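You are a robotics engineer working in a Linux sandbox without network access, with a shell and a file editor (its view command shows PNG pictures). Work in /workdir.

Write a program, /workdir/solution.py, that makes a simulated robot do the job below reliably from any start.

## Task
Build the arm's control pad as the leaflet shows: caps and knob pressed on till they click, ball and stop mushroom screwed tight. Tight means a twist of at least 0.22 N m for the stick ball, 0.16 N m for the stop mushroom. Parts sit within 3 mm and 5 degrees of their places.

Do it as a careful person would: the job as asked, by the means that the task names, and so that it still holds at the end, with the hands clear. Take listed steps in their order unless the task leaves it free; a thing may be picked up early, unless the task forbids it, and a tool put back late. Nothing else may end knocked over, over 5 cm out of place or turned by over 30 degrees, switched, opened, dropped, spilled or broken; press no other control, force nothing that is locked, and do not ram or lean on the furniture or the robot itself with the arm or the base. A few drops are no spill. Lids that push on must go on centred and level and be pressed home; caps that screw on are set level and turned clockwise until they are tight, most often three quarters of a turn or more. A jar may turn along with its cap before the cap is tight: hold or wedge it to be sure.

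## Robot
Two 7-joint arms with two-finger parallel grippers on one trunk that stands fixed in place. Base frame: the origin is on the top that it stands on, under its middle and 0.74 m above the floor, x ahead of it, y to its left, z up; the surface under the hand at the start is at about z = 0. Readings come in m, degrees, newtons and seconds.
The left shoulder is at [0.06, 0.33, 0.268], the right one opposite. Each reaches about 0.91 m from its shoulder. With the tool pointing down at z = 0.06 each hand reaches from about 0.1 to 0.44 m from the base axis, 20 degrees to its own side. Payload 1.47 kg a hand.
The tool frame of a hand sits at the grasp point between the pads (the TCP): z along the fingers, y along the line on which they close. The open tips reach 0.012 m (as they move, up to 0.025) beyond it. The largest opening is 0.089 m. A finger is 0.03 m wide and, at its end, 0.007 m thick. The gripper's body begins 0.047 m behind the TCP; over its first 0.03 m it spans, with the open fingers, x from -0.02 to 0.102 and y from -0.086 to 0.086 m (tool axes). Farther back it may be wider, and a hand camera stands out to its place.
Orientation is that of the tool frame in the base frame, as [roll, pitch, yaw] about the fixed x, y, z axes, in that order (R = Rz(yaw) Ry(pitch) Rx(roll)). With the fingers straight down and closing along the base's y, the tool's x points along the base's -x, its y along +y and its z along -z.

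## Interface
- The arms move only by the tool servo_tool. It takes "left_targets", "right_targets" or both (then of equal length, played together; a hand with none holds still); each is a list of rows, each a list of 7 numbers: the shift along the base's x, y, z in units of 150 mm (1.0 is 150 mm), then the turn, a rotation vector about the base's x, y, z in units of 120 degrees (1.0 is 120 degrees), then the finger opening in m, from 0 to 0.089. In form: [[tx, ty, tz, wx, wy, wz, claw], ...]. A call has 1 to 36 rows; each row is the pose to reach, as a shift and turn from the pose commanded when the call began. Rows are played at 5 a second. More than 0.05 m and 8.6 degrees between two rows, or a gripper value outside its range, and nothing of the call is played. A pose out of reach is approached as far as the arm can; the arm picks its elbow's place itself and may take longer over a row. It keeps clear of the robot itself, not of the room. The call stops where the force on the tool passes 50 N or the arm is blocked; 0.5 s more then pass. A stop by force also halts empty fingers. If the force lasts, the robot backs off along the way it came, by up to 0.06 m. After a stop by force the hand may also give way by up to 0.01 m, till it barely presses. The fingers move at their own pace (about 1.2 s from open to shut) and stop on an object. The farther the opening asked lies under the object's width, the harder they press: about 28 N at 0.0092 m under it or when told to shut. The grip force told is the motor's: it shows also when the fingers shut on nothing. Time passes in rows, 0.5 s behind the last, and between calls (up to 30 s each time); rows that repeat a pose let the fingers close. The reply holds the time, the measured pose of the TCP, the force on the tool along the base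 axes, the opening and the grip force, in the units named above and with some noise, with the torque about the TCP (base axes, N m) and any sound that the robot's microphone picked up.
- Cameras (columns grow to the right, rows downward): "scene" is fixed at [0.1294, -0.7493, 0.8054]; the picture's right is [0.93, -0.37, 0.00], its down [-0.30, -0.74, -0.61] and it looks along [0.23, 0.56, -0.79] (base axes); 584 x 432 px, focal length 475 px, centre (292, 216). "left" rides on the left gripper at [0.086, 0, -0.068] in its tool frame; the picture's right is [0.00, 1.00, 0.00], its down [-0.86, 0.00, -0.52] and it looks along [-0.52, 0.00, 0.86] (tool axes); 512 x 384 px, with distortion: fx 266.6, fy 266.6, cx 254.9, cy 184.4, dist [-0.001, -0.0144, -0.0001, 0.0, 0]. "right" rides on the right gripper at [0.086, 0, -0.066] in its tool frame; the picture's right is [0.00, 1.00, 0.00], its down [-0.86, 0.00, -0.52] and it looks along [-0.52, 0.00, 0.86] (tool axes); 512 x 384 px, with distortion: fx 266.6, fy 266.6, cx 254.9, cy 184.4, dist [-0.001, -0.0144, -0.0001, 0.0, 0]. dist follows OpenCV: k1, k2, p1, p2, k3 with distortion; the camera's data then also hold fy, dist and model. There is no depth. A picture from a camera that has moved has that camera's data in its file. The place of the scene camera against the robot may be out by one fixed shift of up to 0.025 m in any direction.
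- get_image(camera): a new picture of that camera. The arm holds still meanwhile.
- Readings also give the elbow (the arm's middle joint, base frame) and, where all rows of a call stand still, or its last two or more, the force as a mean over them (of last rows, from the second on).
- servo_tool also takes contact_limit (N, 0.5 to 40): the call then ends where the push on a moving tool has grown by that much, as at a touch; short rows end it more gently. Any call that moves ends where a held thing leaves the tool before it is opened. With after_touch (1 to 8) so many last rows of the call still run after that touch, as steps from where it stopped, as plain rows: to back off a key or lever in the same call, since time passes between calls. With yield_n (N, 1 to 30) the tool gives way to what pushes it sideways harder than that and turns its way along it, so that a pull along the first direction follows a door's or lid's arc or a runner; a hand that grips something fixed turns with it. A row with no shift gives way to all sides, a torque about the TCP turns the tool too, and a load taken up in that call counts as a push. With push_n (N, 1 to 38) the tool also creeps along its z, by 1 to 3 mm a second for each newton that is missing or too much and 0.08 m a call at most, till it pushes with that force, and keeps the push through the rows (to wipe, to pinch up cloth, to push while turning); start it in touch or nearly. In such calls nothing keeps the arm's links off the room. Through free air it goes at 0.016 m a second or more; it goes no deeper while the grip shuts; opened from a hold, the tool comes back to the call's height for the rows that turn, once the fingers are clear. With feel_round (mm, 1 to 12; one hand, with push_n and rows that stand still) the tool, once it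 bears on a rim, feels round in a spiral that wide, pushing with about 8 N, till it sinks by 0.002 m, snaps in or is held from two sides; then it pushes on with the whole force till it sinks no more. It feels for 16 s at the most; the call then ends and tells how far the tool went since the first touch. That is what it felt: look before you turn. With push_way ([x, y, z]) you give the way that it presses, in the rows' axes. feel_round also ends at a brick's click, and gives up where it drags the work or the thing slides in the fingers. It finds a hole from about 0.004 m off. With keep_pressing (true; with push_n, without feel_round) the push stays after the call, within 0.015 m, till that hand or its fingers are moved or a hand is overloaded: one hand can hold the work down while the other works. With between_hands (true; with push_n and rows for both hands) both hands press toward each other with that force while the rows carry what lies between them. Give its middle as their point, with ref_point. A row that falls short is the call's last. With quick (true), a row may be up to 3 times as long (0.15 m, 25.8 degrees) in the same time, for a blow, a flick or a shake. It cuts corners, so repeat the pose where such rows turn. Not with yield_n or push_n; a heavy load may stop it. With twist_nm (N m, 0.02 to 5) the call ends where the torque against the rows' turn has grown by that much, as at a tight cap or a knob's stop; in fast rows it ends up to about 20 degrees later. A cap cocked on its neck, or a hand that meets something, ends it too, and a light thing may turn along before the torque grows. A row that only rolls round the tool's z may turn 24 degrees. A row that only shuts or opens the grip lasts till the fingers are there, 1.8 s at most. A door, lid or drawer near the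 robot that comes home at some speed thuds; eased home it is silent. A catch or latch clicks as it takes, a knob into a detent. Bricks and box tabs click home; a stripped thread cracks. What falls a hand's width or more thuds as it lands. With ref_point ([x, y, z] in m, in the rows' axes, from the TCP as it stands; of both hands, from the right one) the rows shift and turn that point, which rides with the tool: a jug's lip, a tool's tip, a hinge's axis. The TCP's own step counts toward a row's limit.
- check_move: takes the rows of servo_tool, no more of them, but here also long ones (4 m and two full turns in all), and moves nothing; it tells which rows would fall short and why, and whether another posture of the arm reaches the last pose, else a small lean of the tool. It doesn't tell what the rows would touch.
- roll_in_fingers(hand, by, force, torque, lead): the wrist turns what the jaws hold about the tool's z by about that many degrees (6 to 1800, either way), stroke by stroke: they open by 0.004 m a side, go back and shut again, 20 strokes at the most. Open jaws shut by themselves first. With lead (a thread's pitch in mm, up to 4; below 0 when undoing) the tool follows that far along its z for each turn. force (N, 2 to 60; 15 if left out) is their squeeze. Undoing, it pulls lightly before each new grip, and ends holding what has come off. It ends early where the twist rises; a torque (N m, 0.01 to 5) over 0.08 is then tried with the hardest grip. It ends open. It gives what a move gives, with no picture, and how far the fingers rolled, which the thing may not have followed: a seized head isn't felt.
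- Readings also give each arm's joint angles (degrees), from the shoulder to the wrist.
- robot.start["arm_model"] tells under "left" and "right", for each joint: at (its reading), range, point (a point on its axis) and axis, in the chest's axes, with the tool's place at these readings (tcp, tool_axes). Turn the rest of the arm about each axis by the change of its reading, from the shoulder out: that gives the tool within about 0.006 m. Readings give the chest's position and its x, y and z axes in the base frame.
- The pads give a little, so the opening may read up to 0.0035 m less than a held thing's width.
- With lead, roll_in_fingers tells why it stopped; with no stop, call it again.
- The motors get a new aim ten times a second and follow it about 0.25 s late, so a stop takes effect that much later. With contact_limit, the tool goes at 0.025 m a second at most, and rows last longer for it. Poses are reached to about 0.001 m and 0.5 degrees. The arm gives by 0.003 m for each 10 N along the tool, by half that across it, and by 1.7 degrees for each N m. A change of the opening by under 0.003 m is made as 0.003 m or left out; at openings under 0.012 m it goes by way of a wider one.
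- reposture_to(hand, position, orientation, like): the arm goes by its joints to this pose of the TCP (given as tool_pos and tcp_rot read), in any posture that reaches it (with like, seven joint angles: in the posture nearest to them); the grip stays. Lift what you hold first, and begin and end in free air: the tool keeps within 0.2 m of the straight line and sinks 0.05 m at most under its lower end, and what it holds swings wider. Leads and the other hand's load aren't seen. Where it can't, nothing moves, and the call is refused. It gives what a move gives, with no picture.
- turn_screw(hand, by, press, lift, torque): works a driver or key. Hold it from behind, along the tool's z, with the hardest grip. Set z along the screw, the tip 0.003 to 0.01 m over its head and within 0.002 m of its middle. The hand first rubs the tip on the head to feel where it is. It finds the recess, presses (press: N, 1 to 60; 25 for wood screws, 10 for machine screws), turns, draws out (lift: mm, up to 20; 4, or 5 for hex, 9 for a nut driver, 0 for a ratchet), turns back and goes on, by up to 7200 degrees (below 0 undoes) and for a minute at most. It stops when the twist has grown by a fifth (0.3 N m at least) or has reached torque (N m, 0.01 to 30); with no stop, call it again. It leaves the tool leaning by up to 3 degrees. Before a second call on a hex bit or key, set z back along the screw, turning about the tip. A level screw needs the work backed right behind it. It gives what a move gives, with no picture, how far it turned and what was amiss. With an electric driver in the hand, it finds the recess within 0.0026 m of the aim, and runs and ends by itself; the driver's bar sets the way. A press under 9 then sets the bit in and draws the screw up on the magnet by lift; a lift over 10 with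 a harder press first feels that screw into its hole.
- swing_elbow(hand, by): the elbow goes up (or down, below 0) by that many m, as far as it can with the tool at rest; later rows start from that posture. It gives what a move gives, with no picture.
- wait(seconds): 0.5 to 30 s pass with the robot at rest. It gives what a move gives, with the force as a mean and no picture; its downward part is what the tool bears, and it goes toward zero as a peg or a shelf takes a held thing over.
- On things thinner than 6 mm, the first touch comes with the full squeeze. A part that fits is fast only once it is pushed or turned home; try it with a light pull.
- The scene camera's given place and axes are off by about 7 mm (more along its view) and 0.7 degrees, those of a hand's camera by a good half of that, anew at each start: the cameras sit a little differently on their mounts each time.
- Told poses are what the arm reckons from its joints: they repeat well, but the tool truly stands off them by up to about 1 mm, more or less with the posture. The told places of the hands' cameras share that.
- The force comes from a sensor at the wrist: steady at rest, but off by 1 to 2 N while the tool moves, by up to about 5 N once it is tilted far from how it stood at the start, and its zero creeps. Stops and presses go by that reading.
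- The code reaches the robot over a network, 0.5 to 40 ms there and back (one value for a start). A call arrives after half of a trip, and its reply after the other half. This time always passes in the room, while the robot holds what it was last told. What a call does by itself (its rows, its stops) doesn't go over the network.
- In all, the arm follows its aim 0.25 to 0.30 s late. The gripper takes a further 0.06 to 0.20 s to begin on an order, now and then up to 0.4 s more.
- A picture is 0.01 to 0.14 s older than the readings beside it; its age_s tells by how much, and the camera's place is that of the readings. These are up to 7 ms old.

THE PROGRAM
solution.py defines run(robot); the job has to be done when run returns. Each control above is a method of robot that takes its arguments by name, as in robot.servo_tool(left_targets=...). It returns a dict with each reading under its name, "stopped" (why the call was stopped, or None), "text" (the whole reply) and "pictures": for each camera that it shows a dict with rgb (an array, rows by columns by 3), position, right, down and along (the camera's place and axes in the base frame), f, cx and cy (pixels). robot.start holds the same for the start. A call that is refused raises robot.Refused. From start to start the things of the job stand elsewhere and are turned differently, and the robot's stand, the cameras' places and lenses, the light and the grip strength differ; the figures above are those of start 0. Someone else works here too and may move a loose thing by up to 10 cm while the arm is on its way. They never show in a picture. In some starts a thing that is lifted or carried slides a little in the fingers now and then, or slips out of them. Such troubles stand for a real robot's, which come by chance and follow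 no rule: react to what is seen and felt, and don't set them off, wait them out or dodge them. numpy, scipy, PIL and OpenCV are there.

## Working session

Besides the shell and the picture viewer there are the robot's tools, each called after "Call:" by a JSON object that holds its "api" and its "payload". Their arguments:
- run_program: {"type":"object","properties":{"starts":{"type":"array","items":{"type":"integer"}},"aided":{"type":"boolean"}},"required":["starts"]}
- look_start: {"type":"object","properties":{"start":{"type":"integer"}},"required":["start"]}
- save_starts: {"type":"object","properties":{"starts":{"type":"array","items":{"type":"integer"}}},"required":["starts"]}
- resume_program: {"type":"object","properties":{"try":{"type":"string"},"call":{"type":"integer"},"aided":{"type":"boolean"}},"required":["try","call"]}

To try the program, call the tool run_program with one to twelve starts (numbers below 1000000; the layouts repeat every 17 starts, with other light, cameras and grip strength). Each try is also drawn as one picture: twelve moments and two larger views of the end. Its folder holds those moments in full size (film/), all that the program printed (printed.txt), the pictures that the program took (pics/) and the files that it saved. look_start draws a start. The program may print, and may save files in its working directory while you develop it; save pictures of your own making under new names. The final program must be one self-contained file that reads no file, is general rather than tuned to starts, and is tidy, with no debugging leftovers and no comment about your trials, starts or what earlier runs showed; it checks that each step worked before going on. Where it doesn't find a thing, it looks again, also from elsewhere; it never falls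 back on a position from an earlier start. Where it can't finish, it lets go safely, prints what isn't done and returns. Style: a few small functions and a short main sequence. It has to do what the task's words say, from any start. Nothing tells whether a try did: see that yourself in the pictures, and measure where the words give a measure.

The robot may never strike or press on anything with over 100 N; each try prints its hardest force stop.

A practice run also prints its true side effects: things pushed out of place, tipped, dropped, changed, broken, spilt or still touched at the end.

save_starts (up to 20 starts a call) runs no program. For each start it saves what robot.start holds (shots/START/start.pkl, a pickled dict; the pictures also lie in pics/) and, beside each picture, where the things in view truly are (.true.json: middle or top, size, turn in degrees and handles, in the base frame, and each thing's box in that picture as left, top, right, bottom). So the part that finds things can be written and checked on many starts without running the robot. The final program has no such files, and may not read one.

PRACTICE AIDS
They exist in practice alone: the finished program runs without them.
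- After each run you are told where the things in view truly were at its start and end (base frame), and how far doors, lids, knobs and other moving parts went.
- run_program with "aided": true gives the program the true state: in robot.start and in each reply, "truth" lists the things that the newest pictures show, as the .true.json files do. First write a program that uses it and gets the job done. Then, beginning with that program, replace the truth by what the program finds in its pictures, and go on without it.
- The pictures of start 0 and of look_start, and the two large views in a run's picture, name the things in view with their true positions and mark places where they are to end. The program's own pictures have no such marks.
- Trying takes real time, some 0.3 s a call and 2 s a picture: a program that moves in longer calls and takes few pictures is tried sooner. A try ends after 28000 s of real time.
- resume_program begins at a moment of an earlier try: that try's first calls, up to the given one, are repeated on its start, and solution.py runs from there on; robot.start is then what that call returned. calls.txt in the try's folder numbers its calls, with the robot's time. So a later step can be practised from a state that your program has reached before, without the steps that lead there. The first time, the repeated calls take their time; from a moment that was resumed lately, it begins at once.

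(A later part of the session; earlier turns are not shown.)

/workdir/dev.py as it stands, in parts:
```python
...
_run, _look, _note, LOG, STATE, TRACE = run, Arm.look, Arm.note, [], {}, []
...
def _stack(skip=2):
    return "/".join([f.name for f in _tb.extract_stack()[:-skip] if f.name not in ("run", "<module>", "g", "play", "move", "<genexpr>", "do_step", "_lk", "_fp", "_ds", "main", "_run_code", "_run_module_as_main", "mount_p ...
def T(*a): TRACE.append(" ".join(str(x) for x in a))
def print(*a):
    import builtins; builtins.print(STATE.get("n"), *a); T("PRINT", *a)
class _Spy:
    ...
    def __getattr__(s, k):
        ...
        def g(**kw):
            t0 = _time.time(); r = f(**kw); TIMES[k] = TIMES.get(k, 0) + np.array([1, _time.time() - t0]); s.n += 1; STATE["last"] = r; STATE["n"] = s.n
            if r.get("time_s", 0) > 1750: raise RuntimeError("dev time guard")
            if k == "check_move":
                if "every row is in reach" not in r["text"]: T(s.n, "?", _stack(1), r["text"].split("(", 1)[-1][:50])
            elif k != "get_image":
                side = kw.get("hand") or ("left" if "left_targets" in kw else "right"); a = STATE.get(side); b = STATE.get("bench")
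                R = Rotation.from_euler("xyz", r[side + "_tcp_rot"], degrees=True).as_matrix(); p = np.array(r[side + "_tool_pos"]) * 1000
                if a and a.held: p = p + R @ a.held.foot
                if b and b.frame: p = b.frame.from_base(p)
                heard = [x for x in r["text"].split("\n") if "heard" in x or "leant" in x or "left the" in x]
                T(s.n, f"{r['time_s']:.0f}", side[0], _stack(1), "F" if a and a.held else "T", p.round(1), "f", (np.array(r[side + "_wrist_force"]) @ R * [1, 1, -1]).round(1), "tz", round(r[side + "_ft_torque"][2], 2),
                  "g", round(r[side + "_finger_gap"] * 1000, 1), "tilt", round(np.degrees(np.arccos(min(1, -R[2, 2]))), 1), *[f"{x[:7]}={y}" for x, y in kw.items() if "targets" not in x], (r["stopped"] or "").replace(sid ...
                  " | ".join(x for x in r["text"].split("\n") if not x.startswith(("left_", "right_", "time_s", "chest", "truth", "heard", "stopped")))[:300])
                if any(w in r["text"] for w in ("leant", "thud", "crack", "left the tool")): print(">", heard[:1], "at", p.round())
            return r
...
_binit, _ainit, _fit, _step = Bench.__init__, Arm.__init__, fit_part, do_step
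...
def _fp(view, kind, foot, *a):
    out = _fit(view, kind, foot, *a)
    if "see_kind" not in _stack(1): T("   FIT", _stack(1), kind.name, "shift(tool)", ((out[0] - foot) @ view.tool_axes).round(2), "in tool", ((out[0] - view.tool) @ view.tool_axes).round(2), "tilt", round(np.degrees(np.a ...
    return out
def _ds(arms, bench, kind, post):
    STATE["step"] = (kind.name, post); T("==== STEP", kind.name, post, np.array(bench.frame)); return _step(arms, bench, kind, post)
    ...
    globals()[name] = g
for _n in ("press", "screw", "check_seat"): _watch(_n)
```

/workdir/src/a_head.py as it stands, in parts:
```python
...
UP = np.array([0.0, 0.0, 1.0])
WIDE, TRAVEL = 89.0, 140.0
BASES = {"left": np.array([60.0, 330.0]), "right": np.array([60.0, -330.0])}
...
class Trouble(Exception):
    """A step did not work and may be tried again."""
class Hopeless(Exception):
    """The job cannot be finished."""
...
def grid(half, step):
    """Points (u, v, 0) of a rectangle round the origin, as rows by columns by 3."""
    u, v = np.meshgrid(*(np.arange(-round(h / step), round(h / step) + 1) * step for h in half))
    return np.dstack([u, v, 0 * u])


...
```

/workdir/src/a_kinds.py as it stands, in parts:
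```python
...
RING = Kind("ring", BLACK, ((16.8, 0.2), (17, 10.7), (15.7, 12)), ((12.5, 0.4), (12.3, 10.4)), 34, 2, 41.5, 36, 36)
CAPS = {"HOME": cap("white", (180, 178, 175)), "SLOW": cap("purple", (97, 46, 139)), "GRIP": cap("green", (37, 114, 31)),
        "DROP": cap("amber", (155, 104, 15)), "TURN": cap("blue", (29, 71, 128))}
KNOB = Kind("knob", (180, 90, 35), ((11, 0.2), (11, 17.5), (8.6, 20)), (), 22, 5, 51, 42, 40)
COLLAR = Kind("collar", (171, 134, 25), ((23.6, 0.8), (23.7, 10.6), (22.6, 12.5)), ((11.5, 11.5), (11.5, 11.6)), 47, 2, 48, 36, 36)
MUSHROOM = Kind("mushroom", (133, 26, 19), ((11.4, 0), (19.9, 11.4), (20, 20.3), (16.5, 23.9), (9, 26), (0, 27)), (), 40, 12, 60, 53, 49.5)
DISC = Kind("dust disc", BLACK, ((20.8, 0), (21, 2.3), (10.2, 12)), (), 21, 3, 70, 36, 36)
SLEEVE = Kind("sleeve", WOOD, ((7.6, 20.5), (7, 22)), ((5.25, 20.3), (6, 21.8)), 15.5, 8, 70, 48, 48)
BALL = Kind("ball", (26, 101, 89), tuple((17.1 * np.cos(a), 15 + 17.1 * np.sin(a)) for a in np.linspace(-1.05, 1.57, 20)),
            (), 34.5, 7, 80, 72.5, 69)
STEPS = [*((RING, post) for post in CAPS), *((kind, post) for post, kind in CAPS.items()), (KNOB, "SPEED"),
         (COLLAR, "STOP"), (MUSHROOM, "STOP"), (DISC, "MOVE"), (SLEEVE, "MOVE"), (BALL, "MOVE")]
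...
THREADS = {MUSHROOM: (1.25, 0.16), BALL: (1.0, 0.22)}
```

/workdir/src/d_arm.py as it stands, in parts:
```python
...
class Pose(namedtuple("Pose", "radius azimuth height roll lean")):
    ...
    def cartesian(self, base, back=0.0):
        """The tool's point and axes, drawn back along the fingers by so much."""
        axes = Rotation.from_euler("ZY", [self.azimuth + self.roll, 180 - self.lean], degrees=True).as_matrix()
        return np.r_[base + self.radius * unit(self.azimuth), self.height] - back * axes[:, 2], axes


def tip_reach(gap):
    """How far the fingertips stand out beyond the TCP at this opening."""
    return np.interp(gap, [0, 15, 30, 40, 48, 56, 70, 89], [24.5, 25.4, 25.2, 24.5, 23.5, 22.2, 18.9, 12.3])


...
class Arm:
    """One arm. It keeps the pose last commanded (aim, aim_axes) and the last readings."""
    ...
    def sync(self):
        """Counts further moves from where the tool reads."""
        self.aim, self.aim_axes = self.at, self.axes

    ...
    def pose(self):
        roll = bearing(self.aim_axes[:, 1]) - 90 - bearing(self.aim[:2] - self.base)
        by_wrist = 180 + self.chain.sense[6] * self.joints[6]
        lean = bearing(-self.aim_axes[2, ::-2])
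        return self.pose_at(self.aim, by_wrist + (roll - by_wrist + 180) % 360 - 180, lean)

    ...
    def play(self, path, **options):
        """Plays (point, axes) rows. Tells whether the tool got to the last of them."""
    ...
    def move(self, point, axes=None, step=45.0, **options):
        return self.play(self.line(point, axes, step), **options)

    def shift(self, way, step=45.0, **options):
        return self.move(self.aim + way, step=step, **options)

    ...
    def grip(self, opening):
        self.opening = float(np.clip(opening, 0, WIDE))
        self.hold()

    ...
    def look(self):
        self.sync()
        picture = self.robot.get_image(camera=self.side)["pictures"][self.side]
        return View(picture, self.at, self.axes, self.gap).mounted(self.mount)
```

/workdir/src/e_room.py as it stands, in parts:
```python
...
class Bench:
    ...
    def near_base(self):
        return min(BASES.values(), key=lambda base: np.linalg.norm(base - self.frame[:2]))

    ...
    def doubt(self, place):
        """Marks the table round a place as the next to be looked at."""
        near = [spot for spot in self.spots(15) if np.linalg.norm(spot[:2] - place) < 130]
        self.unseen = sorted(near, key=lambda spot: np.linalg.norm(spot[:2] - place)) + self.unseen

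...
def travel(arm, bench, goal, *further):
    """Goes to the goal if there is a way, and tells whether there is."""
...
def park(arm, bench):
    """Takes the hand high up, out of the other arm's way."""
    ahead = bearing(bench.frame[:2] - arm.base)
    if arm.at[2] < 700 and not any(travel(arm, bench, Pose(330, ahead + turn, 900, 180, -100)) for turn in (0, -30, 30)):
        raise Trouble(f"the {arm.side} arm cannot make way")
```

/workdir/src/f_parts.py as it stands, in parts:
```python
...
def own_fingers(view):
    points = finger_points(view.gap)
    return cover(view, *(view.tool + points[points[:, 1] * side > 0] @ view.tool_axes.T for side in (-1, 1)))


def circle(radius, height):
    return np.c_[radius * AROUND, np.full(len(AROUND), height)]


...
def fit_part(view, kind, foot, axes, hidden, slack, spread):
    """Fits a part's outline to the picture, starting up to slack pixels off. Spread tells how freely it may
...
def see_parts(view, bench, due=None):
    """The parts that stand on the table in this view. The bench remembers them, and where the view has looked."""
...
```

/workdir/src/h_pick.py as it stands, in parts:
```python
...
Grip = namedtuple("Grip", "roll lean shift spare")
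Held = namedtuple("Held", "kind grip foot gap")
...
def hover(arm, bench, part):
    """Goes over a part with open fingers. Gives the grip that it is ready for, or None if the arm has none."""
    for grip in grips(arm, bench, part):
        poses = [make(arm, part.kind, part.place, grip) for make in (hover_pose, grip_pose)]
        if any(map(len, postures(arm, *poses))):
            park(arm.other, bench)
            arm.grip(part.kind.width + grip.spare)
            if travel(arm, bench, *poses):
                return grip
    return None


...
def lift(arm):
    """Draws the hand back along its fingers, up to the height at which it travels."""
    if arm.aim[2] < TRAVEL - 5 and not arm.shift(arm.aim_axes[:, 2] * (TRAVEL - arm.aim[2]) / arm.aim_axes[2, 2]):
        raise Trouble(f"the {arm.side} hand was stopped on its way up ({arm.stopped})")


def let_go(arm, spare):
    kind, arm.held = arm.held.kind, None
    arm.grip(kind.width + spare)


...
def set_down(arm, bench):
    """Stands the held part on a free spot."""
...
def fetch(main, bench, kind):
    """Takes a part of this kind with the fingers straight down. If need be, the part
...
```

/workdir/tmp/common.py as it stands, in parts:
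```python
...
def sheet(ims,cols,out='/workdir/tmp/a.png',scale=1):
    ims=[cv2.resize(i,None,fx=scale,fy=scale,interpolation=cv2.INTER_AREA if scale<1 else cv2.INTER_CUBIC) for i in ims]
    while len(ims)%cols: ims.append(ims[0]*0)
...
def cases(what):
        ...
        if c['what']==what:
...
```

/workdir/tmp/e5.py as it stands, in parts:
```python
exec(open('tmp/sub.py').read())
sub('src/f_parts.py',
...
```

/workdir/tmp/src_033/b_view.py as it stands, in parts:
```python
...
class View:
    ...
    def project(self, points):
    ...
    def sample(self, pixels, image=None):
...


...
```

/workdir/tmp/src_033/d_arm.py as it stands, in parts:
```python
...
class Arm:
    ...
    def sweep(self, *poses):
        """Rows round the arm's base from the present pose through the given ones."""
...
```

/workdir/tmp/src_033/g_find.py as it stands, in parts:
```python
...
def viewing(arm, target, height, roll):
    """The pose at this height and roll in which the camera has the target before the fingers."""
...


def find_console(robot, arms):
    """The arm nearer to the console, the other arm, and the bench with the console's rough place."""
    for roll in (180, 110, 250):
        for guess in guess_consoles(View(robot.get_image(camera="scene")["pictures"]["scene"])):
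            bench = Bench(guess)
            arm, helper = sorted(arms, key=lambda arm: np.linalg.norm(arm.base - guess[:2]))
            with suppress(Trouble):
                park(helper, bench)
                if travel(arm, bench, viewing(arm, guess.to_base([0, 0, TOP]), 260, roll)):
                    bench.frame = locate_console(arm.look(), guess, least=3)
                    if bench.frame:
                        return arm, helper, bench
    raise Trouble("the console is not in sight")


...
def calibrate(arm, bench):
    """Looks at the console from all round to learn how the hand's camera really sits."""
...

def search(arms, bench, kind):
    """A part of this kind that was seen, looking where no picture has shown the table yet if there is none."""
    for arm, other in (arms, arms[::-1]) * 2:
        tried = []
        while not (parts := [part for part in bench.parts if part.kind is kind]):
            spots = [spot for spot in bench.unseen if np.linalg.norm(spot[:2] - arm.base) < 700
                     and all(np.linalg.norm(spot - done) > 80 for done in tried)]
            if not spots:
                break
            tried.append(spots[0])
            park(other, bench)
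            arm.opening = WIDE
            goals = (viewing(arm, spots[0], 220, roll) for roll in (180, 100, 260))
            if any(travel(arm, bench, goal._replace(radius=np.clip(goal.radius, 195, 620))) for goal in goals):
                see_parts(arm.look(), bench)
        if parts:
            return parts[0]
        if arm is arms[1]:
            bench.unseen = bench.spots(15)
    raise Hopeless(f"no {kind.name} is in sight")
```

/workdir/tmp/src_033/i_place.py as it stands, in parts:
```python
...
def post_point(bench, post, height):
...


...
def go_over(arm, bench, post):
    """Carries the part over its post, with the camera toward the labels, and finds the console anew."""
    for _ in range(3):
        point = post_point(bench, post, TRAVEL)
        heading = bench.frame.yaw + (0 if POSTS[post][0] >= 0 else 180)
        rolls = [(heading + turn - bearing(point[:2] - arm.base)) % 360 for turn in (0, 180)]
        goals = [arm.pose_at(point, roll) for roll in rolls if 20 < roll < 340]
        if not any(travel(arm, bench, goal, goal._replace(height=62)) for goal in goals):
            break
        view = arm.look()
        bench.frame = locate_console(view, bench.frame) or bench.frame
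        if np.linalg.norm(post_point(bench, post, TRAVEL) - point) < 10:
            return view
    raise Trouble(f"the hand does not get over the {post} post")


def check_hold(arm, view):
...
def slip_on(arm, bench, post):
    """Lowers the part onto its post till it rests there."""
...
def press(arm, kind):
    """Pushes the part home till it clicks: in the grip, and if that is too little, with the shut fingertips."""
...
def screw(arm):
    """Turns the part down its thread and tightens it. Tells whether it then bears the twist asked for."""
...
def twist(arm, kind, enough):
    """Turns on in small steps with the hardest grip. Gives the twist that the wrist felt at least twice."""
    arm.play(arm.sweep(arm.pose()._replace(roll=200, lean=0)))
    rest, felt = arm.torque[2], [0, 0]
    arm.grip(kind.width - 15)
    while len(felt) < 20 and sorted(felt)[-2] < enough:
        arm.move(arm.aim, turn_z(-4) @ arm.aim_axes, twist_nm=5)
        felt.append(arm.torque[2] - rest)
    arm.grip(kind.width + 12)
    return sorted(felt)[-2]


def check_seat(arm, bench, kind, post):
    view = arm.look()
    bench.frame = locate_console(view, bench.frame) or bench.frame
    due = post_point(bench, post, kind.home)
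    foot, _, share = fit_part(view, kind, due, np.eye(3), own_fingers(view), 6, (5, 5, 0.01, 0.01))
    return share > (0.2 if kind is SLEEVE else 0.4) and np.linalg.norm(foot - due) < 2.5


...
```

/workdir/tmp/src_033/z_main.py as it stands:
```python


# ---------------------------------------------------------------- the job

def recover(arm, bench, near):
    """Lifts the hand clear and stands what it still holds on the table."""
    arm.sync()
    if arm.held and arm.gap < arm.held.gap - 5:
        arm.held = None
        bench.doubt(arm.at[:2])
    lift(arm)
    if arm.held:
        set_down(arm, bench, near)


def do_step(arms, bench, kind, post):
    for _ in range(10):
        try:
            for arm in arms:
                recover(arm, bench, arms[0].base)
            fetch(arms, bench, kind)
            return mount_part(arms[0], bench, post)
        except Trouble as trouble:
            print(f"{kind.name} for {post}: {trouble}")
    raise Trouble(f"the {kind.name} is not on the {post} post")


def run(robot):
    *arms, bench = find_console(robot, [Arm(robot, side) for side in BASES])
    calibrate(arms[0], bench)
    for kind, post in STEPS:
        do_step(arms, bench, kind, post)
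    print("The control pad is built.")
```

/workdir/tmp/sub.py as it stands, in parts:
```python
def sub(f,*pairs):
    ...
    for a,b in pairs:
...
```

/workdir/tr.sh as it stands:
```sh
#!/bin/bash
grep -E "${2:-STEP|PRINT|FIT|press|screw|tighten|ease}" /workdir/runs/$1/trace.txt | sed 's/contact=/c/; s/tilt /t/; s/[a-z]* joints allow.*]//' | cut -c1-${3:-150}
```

```bash
cd /workdir; grep -h -E "fingers rolled|FIT.*check_seat (mush|coll)" runs/033*/trace.txt | sed 's/hand=.*lead=//' | cut -c1-170; ./tr.sh 033_start105 "twist|screw" | head -30
```

```text
   FIT check_seat collar shift(tool) [ 0.11 -0.07  0.  ] in tool [ -0.6    0.47 104.5 ] tilt 0.0 share 0.8
422 627 l screw T [112.   34.1  87.6] f [ 0.3 -0.1  0.3] tz -0.01 g 58.8 tilt 0.3 1.25 the twist at the wrist rose to the torque asked for fingers rolled: 1087.0 | stroke
   FIT check_seat mushroom shift(tool) [-0.74 -0.47  0.  ] in tool [-0.01 -0.23 90.9 ] tilt 0.0 share 0.93
   FIT check_seat collar shift(tool) [ 0.15 -1.84 -0.01] in tool [  0.03   0.37 104.4 ] tilt 0.0 share 0.72
418 632 r screw T [113.2  33.9  88.1] f [0.2 0.1 0.3] tz 0.02 g 57.7 tilt 0.4 1.25 the twist at the wrist rose to the torque asked for fingers rolled: 1038.0 | strokes: 8
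   FIT check_seat mushroom shift(tool) [-1.29  1.29  0.  ] in tool [-0.42 -0.32 90.6 ] tilt 0.0 share 0.93
527 843 r screw T [-83.7 -22.8 102.4] f [-0.2  0.1 -0.1] tz 0.02 g 50.8 tilt 0.9 1.0  fingers rolled: 940.0 | strokes: 6
528 868 r screw T [-83.7 -22.4 102.1] f [ 0.1 -0.2 -0.2] tz 0.01 g 50.8 tilt 0.7 1.0 the twist at the wrist rose to the torque asked for fingers rolled: 128.0 | strokes: 
   FIT check_seat collar shift(tool) [ 0.05 -0.8  -0.  ] in tool [ -0.35  -0.23 104.  ] tilt 0.0 share 0.83
363 543 r screw T [112.1  34.7  87.5] f [-0.  -0.1 -0.6] tz -0.01 g 57.7 tilt 0.6 1.25 the twist at the wrist rose to the torque asked for fingers rolled: 1043.0 | stroke
   FIT check_seat mushroom shift(tool) [-0.67  0.1   0.  ] in tool [-0.25 -0.48 90.7 ] tilt 0.0 share 1.0
437 706 r screw T [-84.3 -23.7 101.3] f [ 0.1  0.  -0.1] tz -0.02 g 49.9 tilt 0.6 1.0  fingers rolled: 930.0 | strokes: 6
438 732 r screw T [-84.7 -23.3 101. ] f [ 0.  -0.3 -0.3] tz -0.03 g 49.1 tilt 0.7 1.0 the twist at the wrist rose to the torque asked for fingers rolled: 133.0 | strokes:
   FIT check_seat collar shift(tool) [-0.04 -0.44 -0.  ] in tool [  0.61  -0.17 104.5 ] tilt 0.0 share 0.72
395 600 l screw T [112.9  32.5  85.8] f [ 0.6 -1.2  0.5] tz 0.01 g 58.5 tilt 0.8 1.25 the twist at the wrist rose to the torque asked for fingers rolled: 1047.0 | strokes
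   FIT check_seat mushroom shift(tool) [-2.18  0.9  -0.  ] in tool [ 0.41 -0.1  90.6 ] tilt 0.0 share 0.85
469 760 l screw T [-84.4 -23.2 101.7] f [-0.8  0.6  0.2] tz 0.01 g 50.3 tilt 0.9 1.0  fingers rolled: 990.0 | strokes: 7
470 784 l screw T [-84.1 -22.9 101.4] f [-0.6 -0.5  0.2] tz 0.01 g 50.3 tilt 0.6 1.0 the twist at the wrist rose to the torque asked for fingers rolled: 83.0 | strokes: 3
   FIT check_seat collar shift(tool) [ 0.41 -1.2   0.  ] in tool [  0.06   0.17 104.4 ] tilt 0.0 share 0.83
392 576 r screw T [111.6  33.2  85.6] f [-0.3  0.2  0.7] tz -0.02 g 57.7 tilt 0.8 1.25 the twist at the wrist rose to the torque asked for fingers rolled: 1049.0 | stroke
   FIT check_seat mushroom shift(tool) [-1.69 -0.24 -0.01] in tool [-0.37 -0.14 90.6 ] tilt 0.0 share 0.97
534 795 r screw T [-85.2 -23.7 101.4] f [ 0.5 -0.2  0.4] tz -0.02 g 50.7 tilt 0.3 1.0  fingers rolled: 980.0 | strokes: 6
535 820 r screw T [-84.5 -22.9 102.1] f [-0.4  0.6  0.2] tz -0.02 g 50.3 tilt 0.2 1.0 the twist at the wrist rose to the torque asked for fingers rolled: 106.0 | strokes:
   FIT check_seat collar shift(tool) [-0.38 -0.32 -0.  ] in tool [ -1.03  -0.55 103.8 ] tilt 0.0 share 0.77
378 565 r screw T [112.   34.4  89.1] f [0.  0.1 0. ] tz 0.0 g 57.6 tilt 0.7 1.25 the twist at the wrist rose to the torque asked for fingers rolled: 1055.0 | strokes: 8
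   FIT check_seat mushroom shift(tool) [-0.11 -0.1   0.  ] in tool [-0.09  0.18 90.8 ] tilt 0.0 share 0.98
453 729 r screw T [-84.7 -23.1 101.3] f [-0.4  0.2  0.2] tz 0.0 g 51.2 tilt 0.8 1.0  fingers rolled: 970.0 | strokes: 6
454 754 r screw T [-84.8 -23.6 100.8] f [ 0.2 -0.4 -0. ] tz 0.0 g 50.9 tilt 1.1 1.0 the twist at the wrist rose to the torque asked for fingers rolled: 109.0 | strokes: 3
   FIT check_seat collar shift(tool) [ 0.22 -0.3  -0.  ] in tool [  0.83  -0.21 104.6 ] tilt 0.0 share 0.85
422 623 r screw T [111.7  33.9  87.8] f [-0.6  0.8  0.1] tz 0.02 g 57.6 tilt 0.4 1.25 the twist at the wrist rose to the torque asked for fingers rolled: 1079.0 | strokes
   FIT check_seat mushroom shift(tool) [-0.72 -0.13 -0.  ] in tool [ 0.43  0.16 90.6 ] tilt 0.0 share 0.98
513 816 r screw T [-85.  -22.7 100.9] f [0.5 0.7 0.4] tz 0.0 g 50.4 tilt 0.6 1.0  fingers rolled: 930.0 | strokes: 6
514 841 r screw T [-85.1 -23.  100.6] f [-0.5  0.8  0.4] tz 0.01 g 50.4 tilt 0.4 1.0 the twist at the wrist rose to the torque asked for fingers rolled: 144.0 | strokes: 
   FIT check_seat collar shift(tool) [ 0.1  -0.33 -0.  ] in tool [ -0.64  -0.38 103.91] tilt 0.0 share 0.85
376 578 l screw T [112.4  35.3  85.1] f [ 0.2 -0.2  0.1] tz -0.02 g 57.7 tilt 0.7 1.25 the twist at the wrist rose to the torque asked for fingers rolled: 1044.0 | stroke
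   FIT check_seat mushroom shift(tool) [-0.41 -0.07  0.  ] in tool [-0.78 -0.04 91.1 ] tilt 0.0 share 0.9
   FIT check_seat collar shift(tool) [-0.47 -0.81 -0.  ] in tool [ -0.71  -0.39 104.3 ] tilt 0.0 share 0.82
513 656 l screw T [111.   34.3  86.1] f [-0.3 -0.2 -0.3] tz -0.02 g 57.7 tilt 1.1 1.25 the twist at the wrist rose to the torque asked for fingers rolled: 1055.0 | stroke
   FIT check_seat mushroom shift(tool) [-0.55 -0.33  0.  ] in tool [ 0.25  0.32 90.3 ] tilt 0.0 share 0.92
618 849 l screw T [-85.5 -23.3 102.7] f [-0.1  0.2  0.1] tz 0.0 g 50.8 tilt 0.3 1.0  fingers rolled: 990.0 | strokes: 7
619 874 l screw T [-85.  -23.2 102.8] f [-0.2 -0.4 -0.2] tz -0.01 g 50.8 tilt 0.6 1.0 the twist at the wrist rose to the torque asked for fingers rolled: 86.0 | strokes: 
   FIT check_seat collar shift(tool) [-0.4  -0.21  0.  ] in tool [  0.32  -0.49 103.9 ] tilt 0.0 share 0.72
442 564 l screw T [112.5  34.6  85.4] f [-0.3  0.5 -0. ] tz -0.01 g 58.3 tilt 0.4 1.25 the twist at the wrist rose to the torque asked for fingers rolled: 1073.0 | stroke
   FIT check_seat mushroom shift(tool) [-1.09 -0.13  0.  ] in tool [-0.54 -0.01 91.2 ] tilt 0.0 share 0.95
418 632 r screw T [113.2  33.9  88.1] f [0.2 0.1 0.3] tz 0.02 g 57.7 t0.4 hand=right by=1800 force=15 torque=0.12 lead=1.25 the twist at the wrist ros
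419 634 r screw/twist T [112.9  33.6  87.8] f [-0.   0.   0.1] tz 0.02 g 51.6 t0.2  
420 635 r screw/twist/grip T [113.3  33.7  88. ] f [0.1 0.6 0.3] tz 0.01 g 39.7 t0.2  
421 636 r screw/twist T [113.3  33.7  88. ] f [ 0.1  0.4 -0. ] tz 0.27 g 39.7 t0.2 twist_n=5  
422 637 r screw/twist T [113.3  33.7  87.9] f [ 0.2  0.1 -0. ] tz 0.26 g 39.7 t0.2 twist_n=5  
423 638 r screw/twist/grip T [113.3  33.7  87.9] f [ 0.1  0.1 -0. ] tz 0.02 g 51.6 t0.2  
   RESULT screw True
527 843 r screw T [-83.7 -22.8 102.4] f [-0.2  0.1 -0.1] tz 0.02 g 50.8 t0.9 hand=right by=1800 force=15 torque=0.12 lead=1.0  fingers rolled: 940.0 |
528 868 r screw T [-83.7 -22.4 102.1] f [ 0.1 -0.2 -0.2] tz 0.01 g 50.8 t0.7 hand=right by=1800 force=15 torque=0.12 lead=1.0 the twist at the wrist r
529 871 r screw/twist T [-83.7 -22.2 102. ] f [ 0.1  0.1 -0.2] tz 0.01 g 46.7 t0.2  
530 872 r screw/twist/grip T [-84.3 -22.8 101.9] f [ 0.1 -3.1  0.9] tz 0.0 g 33.6 t0.3  
531 873 r screw/twist T [-84.3 -22.8 101.9] f [ 0.4 -3.2  0.6] tz 0.19 g 33.6 t0.3 twist_n=5  
532 874 r screw/twist T [-84.2 -22.8 101.8] f [ 0.8 -3.9  0.2] tz 0.22 g 33.6 t0.2 twist_n=5  
533 874 r screw/twist T [-84.2 -22.8 101.8] f [ 0.5 -3.  -0.1] tz 0.25 g 33.6 t0.3 twist_n=5  
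534 875 r screw/twist T [-84.1 -22.8 101.8] f [-0.  -3.2 -0.1] tz 0.29 g 33.6 t0.3 twist_n=5  
535 876 r screw/twist T [-84.1 -22.8 101.7] f [-0.6 -3.6  0.3] tz 0.33 g 33.6 t0.3 twist_n=5  
536 877 r screw/twist T [-84.1 -22.8 101.6] f [-0.3 -2.9 -0. ] tz 0.43 g 33.6 t0.2 twist_n=5  
537 878 r screw/twist/grip T [-83.2 -22.4 101.7] f [ 0.3 -0.1 -0.2] tz 0.01 g 46.4 t0.2  
   RESULT screw True
```

```bash
cd /workdir; cat > tmp/t32.py <<'E'
exec(open('tmp/common.py').read())
ims=[]
for kk in (DISC,SLEEVE):
  for c,v,k,B in list(x for x in cases('seat') if x[2] is kk)[:9]:
    due=post_point(B,'MOVE',48); mid=v.project(due+UP*10); s=.4
    im=v.sample(mid+grid((40,40),s)[...,:2]).astype(np.uint8)[...,::-1].copy()
    for p in (v.project(due+circle(6.5,21.5)[::6])-mid+40)/s: im[int(p[1]+.5),int(p[0]+.5)]=(0,255,0)
    ims.append(im)
sheet(ims,9)
E
python3 tmp/t32.py
```

```text
(no output)
```

View /workdir/tmp/a.png

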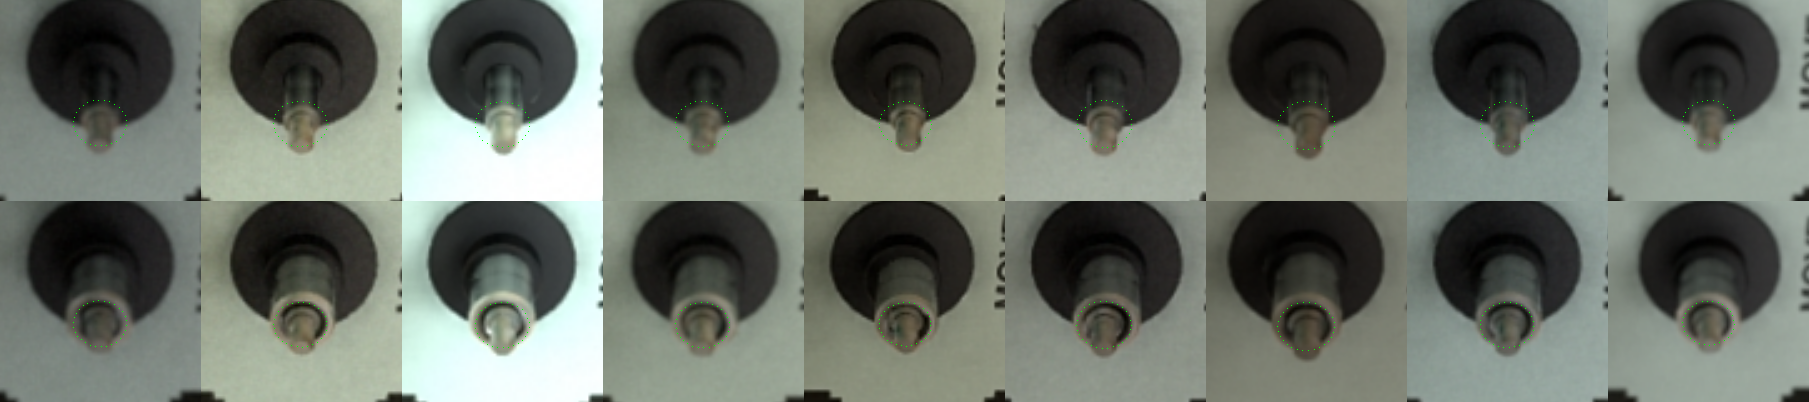

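```bash
cd /workdir; cat > tmp/t33.py <<'E'
exec(open('tmp/common.py').read())
C=list(cases('seat'))
for k2,home in ((SLEEVE,48),(SLEEVE._replace(bore=()),48),(SLEEVE._replace(bore=()),46.5),(SLEEVE._replace(bore=(),profile=((7.6,0),(7.6,22))),47),(SLEEVE._replace(bore=(),profile=((7.9,20),(7.6,21))),47)):
  for kk in (DISC,SLEEVE):
    o=[]
    for c,v,k,B in C:
        if k is kk:
            due=post_point(B,'MOVE',home); f,_,sh=fit_part(v,k2,due,np.eye(3),own_fingers(v),4,(5,5,.01,.01)); o.append(f'{sh:.2f}/{np.linalg.norm(f-due):.1f}')
    print(kk.name[:4],*o)
for kk in (DISC,SLEEVE):
    o=[]
    for c,v,k,B in C:
        if k is kk:
            a,b=(np.percentile(v.sample(v.project(post_point(B,'MOVE',0)+circle(r,z))[None]).mean(-1),25) for r,z in ((7,68.5),(16,38))); o.append(round(float(a/b),2))
    print(kk.name,o)
for k1,k2,post in ((COLLAR,MUSHROOM,'STOP'),(SLEEVE,BALL,'MOVE'),(RING,CAPS['HOME'],'HOME'),(RING,CAPS['TURN'],'TURN')):
    o=[]
    for c,v,k,B in C:
        if k is k1 and c['step'][1]==post:
            due=post_point(B,post,k2.home); f,_,sh=fit_part(v,k2,due,np.eye(3),own_fingers(v),6,(5,5,.01,.01)); o.append(f'{sh:.2f}/{np.linalg.norm(f-due):.1f}')
    print(k2.name,*o)
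E
python3 tmp/t33.py
```

```text
dust 0.33/0.5 0.32/0.4 0.36/0.6 0.35/0.7 0.31/0.7 0.39/0.5 0.25/0.6 0.34/0.5 0.38/0.6 0.33/0.4
slee 0.53/1.0 0.45/0.9 0.48/1.0 0.51/1.2 0.51/0.7 0.46/1.3 0.44/1.6 0.45/1.3 0.36/0.6
dust 0.28/2.7 0.22/2.5 0.22/2.7 0.18/3.2 0.13/2.4 0.18/3.3 0.13/2.4 0.12/3.0 0.23/2.7 0.18/3.0
slee 0.53/1.7 0.42/0.9 0.63/1.4 0.45/1.2 0.47/1.3 0.47/0.9 0.37/1.7 0.43/0.9 0.43/1.6
dust 0.10/2.1 0.25/3.1 0.22/3.3 0.17/3.7 0.17/3.1 0.17/3.0 0.12/1.9 0.27/2.3 0.25/2.2 0.18/3.5
slee 0.50/0.9 0.50/0.8 0.60/0.5 0.45/1.8 0.47/2.1 0.48/1.7 0.40/2.2 0.47/1.5 0.42/0.8
dust 0.35/3.5 0.37/4.1 0.38/3.5 0.25/3.7 0.27/3.4 0.35/3.4 0.30/3.7 0.30/3.3 0.40/3.7 0.37/3.6
slee 0.42/0.9 0.63/0.5 0.67/0.6 0.65/0.6 0.77/0.7 0.58/0.5 0.60/0.3 0.55/0.6 0.60/1.0
dust 0.15/3.7 0.23/3.8 0.18/3.3 0.25/3.7 0.15/2.6 0.15/3.0 0.12/1.8 0.32/2.7 0.18/3.5 0.28/3.7
slee 0.48/0.9 0.55/0.5 0.65/0.4 0.43/2.1 0.45/2.3 0.57/0.6 0.53/0.2 0.35/1.9 0.43/0.7
dust disc [1.53, 1.5, 1.41, 1.27, 1.55, 1.59, 1.57, 1.75, 1.42, 1.35]
sleeve [4.4, 4.47, 3.54, 4.16, 4.65, 4.71, 4.7, 4.31, 4.04]
mushroom 0.10/3.9 0.07/3.6 0.12/4.0 0.07/4.2 0.08/3.2 0.13/4.6 0.05/4.0 0.08/4.1 0.12/4.1 0.13/4.1
ball 0.09/3.1 0.06/3.9 0.08/3.9 0.05/4.7 0.13/2.8 0.15/3.3 0.04/4.5 0.09/3.0 0.06/3.4
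white cap 0.27/4.9 0.33/4.5 0.38/4.7 0.28/4.9 0.22/4.5 0.27/4.4 0.17/2.1 0.32/4.3 0.30/4.6 0.30/4.6 0.23/4.1 0.32/4.4
blue cap 0.17/3.9 0.28/4.0 0.45/4.7 0.30/4.9 0.30/4.1 0.18/3.4 0.22/2.9 0.30/3.8 0.25/5.0 0.17/4.8 0.32/4.6
```

```bash
cd /workdir; cat > tmp/e6.py <<'E'
exec(open('tmp/sub.py').read())
sub('src/g_find.py',
 ('"""The arm nearer to the console, the other arm, and the bench with the console\'s rough place."""','"""The arm nearer to the console, and the bench with the console\'s rough place."""'),
 ('''            arm, helper = sorted(arms, key=lambda arm: np.linalg.norm(arm.base - guess[:2]))
''','''            arm = next(arm for arm in arms if arm.base is bench.near_base())
'''),
 ('park(helper, bench)','park(arm.other, bench)'),('return arm, helper, bench','return arm, bench'),
 ('''    raise Trouble("the console is not in sight")''','''    raise Hopeless("the console is not in sight")'''),
 (('def search(',None),'''def survey(robot, arms):
    """The arm that works on the console, and the bench with all that it has seen."""
    for _ in range(4):
        arm, bench = find_console(robot, arms)
        with suppress(Trouble):
            calibrate(arm, bench)
            return arm, bench
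    raise Hopeless("the console's place cannot be measured")


def search(main, bench, kind):
    """A part of this kind that was seen, looking where no picture has shown the table yet if there is none."""
    for arm in (main, main.other) * 2:
        tried = []
        while not (parts := [part for part in bench.parts if part.kind is kind]):
            spots = [spot for spot in bench.unseen if np.linalg.norm(spot[:2] - arm.base) < 700
                     and all(np.linalg.norm(spot - done) > 80 for done in tried)]
            if not spots:
                break
            tried.append(spots[0])
            park(arm.other, bench)
            arm.grip(WIDE)
            goals = (viewing(arm, spots[0], 220, roll) for roll in (180, 100, 260))
            if any(travel(arm, bench, goal._replace(radius=np.clip(goal.radius, 195, 620))) for goal in goals):
                see_parts(arm.look(), bench)
        if parts:
            return parts[0]
        if arm is not main:
            bench.unseen = bench.spots(15)
    raise Hopeless(f"no {kind.name} is in sight")
'''))
sub('src/i_place.py',
 ('"""Carries the part over its post, with the camera toward the labels, and finds the console anew."""','"""Takes the hand over a post, with the camera toward the labels, and finds the console anew."""'),
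 ('''    arm.play(arm.sweep(arm.pose()._replace(roll=200, lean=0)))
''','''    arm.move(*arm.pose()._replace(roll=190, lean=0).cartesian(arm.base))
'''),
 (('def check_seat(',None),'''def fasten(arm):
    """Leaves the part fast on its post and lifts the hand. Tells whether the part clicked or got tight as it should."""
    kind, fast = arm.held.kind, True
    if kind in THREADS:
        fast = screw(arm)
    elif kind is KNOB or kind in CAPS.values():
        fast = press(arm, kind)
    else:
        let_go(arm, 10)
    lift(arm)
    return fast


def sits_on(arm, bench, kind, post):
    """Looks whether the part is on its post. The sleeve shows only as a bright rim before the dark disc."""
    view, due = go_over(arm, bench, post), post_point(bench, post, kind.home)
    if kind is SLEEVE:
        rim, disc = (np.percentile(view.sample(view.project(due + circle(*ring))[None]).mean(-1), 25) for ring in ((7, 20.5), (16, -10)))
        return rim > 2.5 * disc
    foot, _, share = fit_part(view, kind, due, np.eye(3), own_fingers(view), 6, (5, 5, 0.01, 0.01))
    return share > 0.52 and np.linalg.norm(foot - due) < 3.5


def grip_on_post(arm, bench, kind, post):
    reach = kind.tips + tip_reach(kind.width)
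    arm.grip(kind.width + 10)
    if not arm.move(post_point(bench, post, kind.seat + reach), step=4, contact_limit=5):
        raise Trouble(f"the fingers did not get down beside the {kind.name}")
    arm.grip(kind.width - 15)
    arm.held = Held(kind, Grip(arm.pose().roll, 0, 0, 10), reach * UP, arm.gap)
'''))
open('src/z_main.py','w').write('''

# ---------------------------------------------------------------- the job

def recover(arm, bench):
    """Lifts the hand clear and stands what it still holds on the table."""
    arm.sync()
    if arm.held and arm.gap < arm.held.gap - 5:
        arm.held = None
        bench.doubt(arm.at[:2])
    lift(arm)
    if arm.held:
        set_down(arm, bench)


def do_step(arm, bench, kind, post):
    """Brings a part onto its post and makes it fast. A part that has stayed on the post is made fast there."""
    at_post = False
    for _ in range(10):
        try:
            for each in (arm, arm.other):
                recover(each, bench)
            if at_post := at_post and sits_on(arm, bench, kind, post):
                grip_on_post(arm, bench, kind, post)
            else:
                fetch(arm, bench, kind)
                check_hold(arm, go_over(arm, bench, post))
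                at_post, arm.clicked = True, False
                slip_on(arm, bench, post)
            if fasten(arm) and sits_on(arm, bench, kind, post):
                return
            raise Trouble(f"the {kind.name} is not home yet")
        except Trouble as trouble:
            print(f"Trying again: {trouble}.")
    raise Hopeless(f"the {kind.name} does not get home on the {post} post")


def stand_clear(arm, bench):
    """Lets go of what the hand still holds, without dropping it, and raises the hand."""
    with suppress(Trouble, arm.robot.Refused):
        recover(arm, bench)
    with suppress(Trouble, arm.robot.Refused):
        if arm.held:
            arm.shift(-arm.aim[2] * UP, step=4, contact_limit=4)
            let_go(arm, 16)
        if arm.aim[2] < 200:
            arm.shift((200 - arm.aim[2]) * UP)


def run(robot):
    arms, bench, steps = [Arm(robot, side) for side in BASES], None, list(STEPS)
    arms[0].other, arms[1].other = arms[::-1]
    try:
        arm, bench = survey(robot, arms)
        while steps:
            do_step(arm, bench, *steps[0])
            del steps[0]
        print("The control pad is built.")
    except (Hopeless, robot.Refused) as reason:
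        print(f"Stopped: {reason}. Not done:", ", ".join(f"{kind.name} on {post}" for kind, post in steps))
    for arm in arms if bench else ():
        stand_clear(arm, bench)
''')
sub('dev.py',('"press", "screw", "check_seat"','"fasten", "sits_on"'),
 ('''if "targets" not in x]''','''if "targets" not in x and x not in ("hand", "position", "orientation", "like")]'''),
 ('''                if any(w in r["text"] for w''','''                if k == "reposture_to":
                    dj = np.array(r[side + "_joint angles"]) - kw["like"]; T("      J", np.round(r[side + "_joint angles"]), "off", (np.array(r[side + "_tool_pos"]) - kw["position"]) * 1000)
                    if abs(dj).max() > 12: print("posture differs", np.round(kw["like"]), dj.round())
                if any(w in r["text"] for w'''),
 ('''t0 = _time.time(); r = f(**kw);''','''t0 = _time.time()
            try: r = f(**kw)
            except s.r.Refused as e: print("refused", k, str(e)[:60], np.round(kw.get("like", 0)), np.round(kw.get("position", 0), 3), "from", np.round(STATE["last"][kw.get("hand", "left") + "_joint angles"])); s.n += 1; raise
           '''),
 ('"travel", "route", "reaches")','"travel", "route", "swing", "_ds")'),
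 ('if "see_kind" not in _stack(1)','if "judge" not in _stack(1)'),('def _ds(arms,','def _ds(arm,'),('_step(arms,','_step(arm,'))
E
python3 tmp/e6.py; ./build.sh
```

```text
1287 solution.py
```

Call:
{"api": "run_program", "payload": {"starts": [6,115], "aided": true}}

```text
start 6: the program ran to its end; ended at 904 s after 534 calls; force stops 0; side effects: none; picture: runs/036_start6/film.png
truly, at the start (base frame, m): pad console middle [0.348, 0.111, 0.04], turned -135.0 degrees; button ring middle [0.145, -0.081, 0.006], turned 152.0 degrees; button ring middle [0.497, 0.444, 0.006], turned 77.0 degrees; button ring middle [0.413, 0.466, 0.006], turned -122.0 degrees; button ring middle [0.464, 0.297, 0.006], turned -25.0 degrees; button ring middle [0.65, 0.243, 0.006], turned -31.0 degrees; dust disc middle [0.533, 0.213, 0.006], turned 39.0 degrees; stick sleeve middle [0.124, 0.105, 0.011], turned -83.0 degrees; stop collar middle [0.192, -0.03, 0.006], turned -43.0 degrees; button cap middle [0.294, 0.234, 0.01], turned 93.0 degrees; button cap middle [0.174, -0.189, 0.01], turned 142.0 degrees; button cap middle [0.209, 0.207, 0.01], turned 52.0 degrees; button cap middle [0.377, -0.042, 0.01], turned 56.0 degrees; button cap middle [0.505, 0.089, 0.01], turned 114.0 degrees; stick ball middle [0.113, 0.022, 0.016], turned 148.0 degrees; stop mushroom middle [0.039, -0.146, 0.014], turned 109.0 degrees
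truly, at the end (base frame, m): pad console middle [0.348, 0.111, 0.04], turned -135.0 degrees; button ring middle [0.363, 0.096, 0.042], turned -55.0 degrees; button ring middle [0.323, 0.136, 0.042], turned 107.0 degrees; button ring middle [0.287, 0.101, 0.042], turned -98.0 degrees; button ring middle [0.329, 0.06, 0.042], turned 26.0 degrees; button ring middle [0.252, 0.066, 0.042], turned 31.0 degrees; dust disc middle [0.391, 0.188, 0.042], turned -79.0 degrees; stick sleeve middle [0.392, 0.187, 0.059], turned -143.0 degrees; stop collar middle [0.294, 0.006, 0.042], turned 113.0 degrees; button cap middle [0.322, 0.137, 0.055], turned 21.0 degrees; button cap middle [0.287, 0.101, 0.055], turned -95.0 degrees; button cap middle [0.252, 0.066, 0.055], turned 147.0 degrees; button cap middle [0.363, 0.096, 0.055], turned -179.0 degrees; button cap middle [0.328, 0.06, 0.055], turned 178.0 degrees; stick ball middle [0.392, 0.187, 0.085], turned -42.0 degrees; stop mushroom middle [0.294, 0.006, 0.063], turned -128.0 degrees
53 Trying again: the ring is not where it was seen.
87 posture differs [-15.   3.   0. 128.   0.  48.   0.] [ 13.   0. -14.  -0.   1.   0.  -1.]
146 posture differs [ 32.   4.  -1. 123.   0.  53.  50.] [-16.  17.  -0. -21.   1.   4. -36.]
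146 > ['heard: thud'] at [-231.  128.  125.]
146 Trying again: the ring is no longer in the fingers.
441 Trying again: the dust disc does not go onto the MOVE post.
450 !! sits_on failed ('dust disc', 'MOVE')
533 The control pad is built.
534 {'get_image': [96.0, 110.0], 'reposture_to': [93.0, 194.0], 'servo_tool': [342.0, 590.0], 'roll_in_fingers': [3.0, 251.0]} cpu 112 pictures 95 real 1253 sim 904

start 115: the program ran to its end; ended at 927 s after 532 calls; force stops 0; side effects: none; picture: runs/036_start115/film.png
truly, at the start (base frame, m): pad console middle [0.309, 0.176, 0.04], turned -136.0 degrees; button ring middle [0.237, -0.109, 0.006], turned 80.0 degrees; button ring middle [0.221, 0.381, 0.006], turned 123.0 degrees; button ring middle [0.672, 0.25, 0.006], turned -154.0 degrees; button ring middle [0.264, 0.329, 0.006], turned -126.0 degrees; button ring middle [0.428, 0.345, 0.006], turned -39.0 degrees; dust disc middle [0.327, 0.396, 0.006], turned -14.0 degrees; stick sleeve middle [0.334, -0.01, 0.011], turned 55.0 degrees; stop collar middle [0.411, 0.028, 0.006], turned 133.0 degrees; button cap middle [0.52, 0.312, 0.01], turned 34.0 degrees; button cap middle [0.289, -0.053, 0.01], turned 29.0 degrees; button cap middle [0.244, 0.443, 0.01], turned -109.0 degrees; button cap middle [0.11, -0.022, 0.01], turned 165.0 degrees; button cap middle [0.513, 0.126, 0.01], turned -35.0 degrees; stop mushroom middle [0.159, 0.059, 0.014], turned 40.0 degrees; speed knob middle [0.526, 0.393, 0.01], turned 125.0 degrees
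truly, at the end (base frame, m): pad console middle [0.308, 0.176, 0.04], turned -137.0 degrees; button ring middle [0.248, 0.168, 0.042], turned -169.0 degrees; button ring middle [0.284, 0.203, 0.042], turned 149.0 degrees; button ring middle [0.211, 0.134, 0.042], turned 177.0 degrees; button ring middle [0.288, 0.125, 0.042], turned -81.0 degrees; button ring middle [0.324, 0.161, 0.042], turned -8.0 degrees; dust disc middle [0.355, 0.25, 0.042], turned -159.0 degrees; stick sleeve middle [0.354, 0.25, 0.059], turned -30.0 degrees; stop collar middle [0.252, 0.073, 0.042], turned 67.0 degrees; button cap middle [0.284, 0.202, 0.055], turned 80.0 degrees; button cap middle [0.247, 0.168, 0.055], turned 162.0 degrees; button cap middle [0.324, 0.16, 0.055], turned -70.0 degrees; button cap middle [0.287, 0.126, 0.055], turned -97.0 degrees; stick ball middle [0.355, 0.251, 0.085], turned 128.0 degrees; speed knob middle [0.389, 0.181, 0.05], turned -21.0 degrees; leaflet middle [0.567, -0.022, 0.133], turned -137.0 degrees
531 The control pad is built.
532 {'get_image': [93.0, 104.0], 'reposture_to': [111.0, 204.0], 'servo_tool': [324.0, 562.0], 'roll_in_fingers': [4.0, 265.0]} cpu 105 pictures 92 real 1237 sim 927
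```

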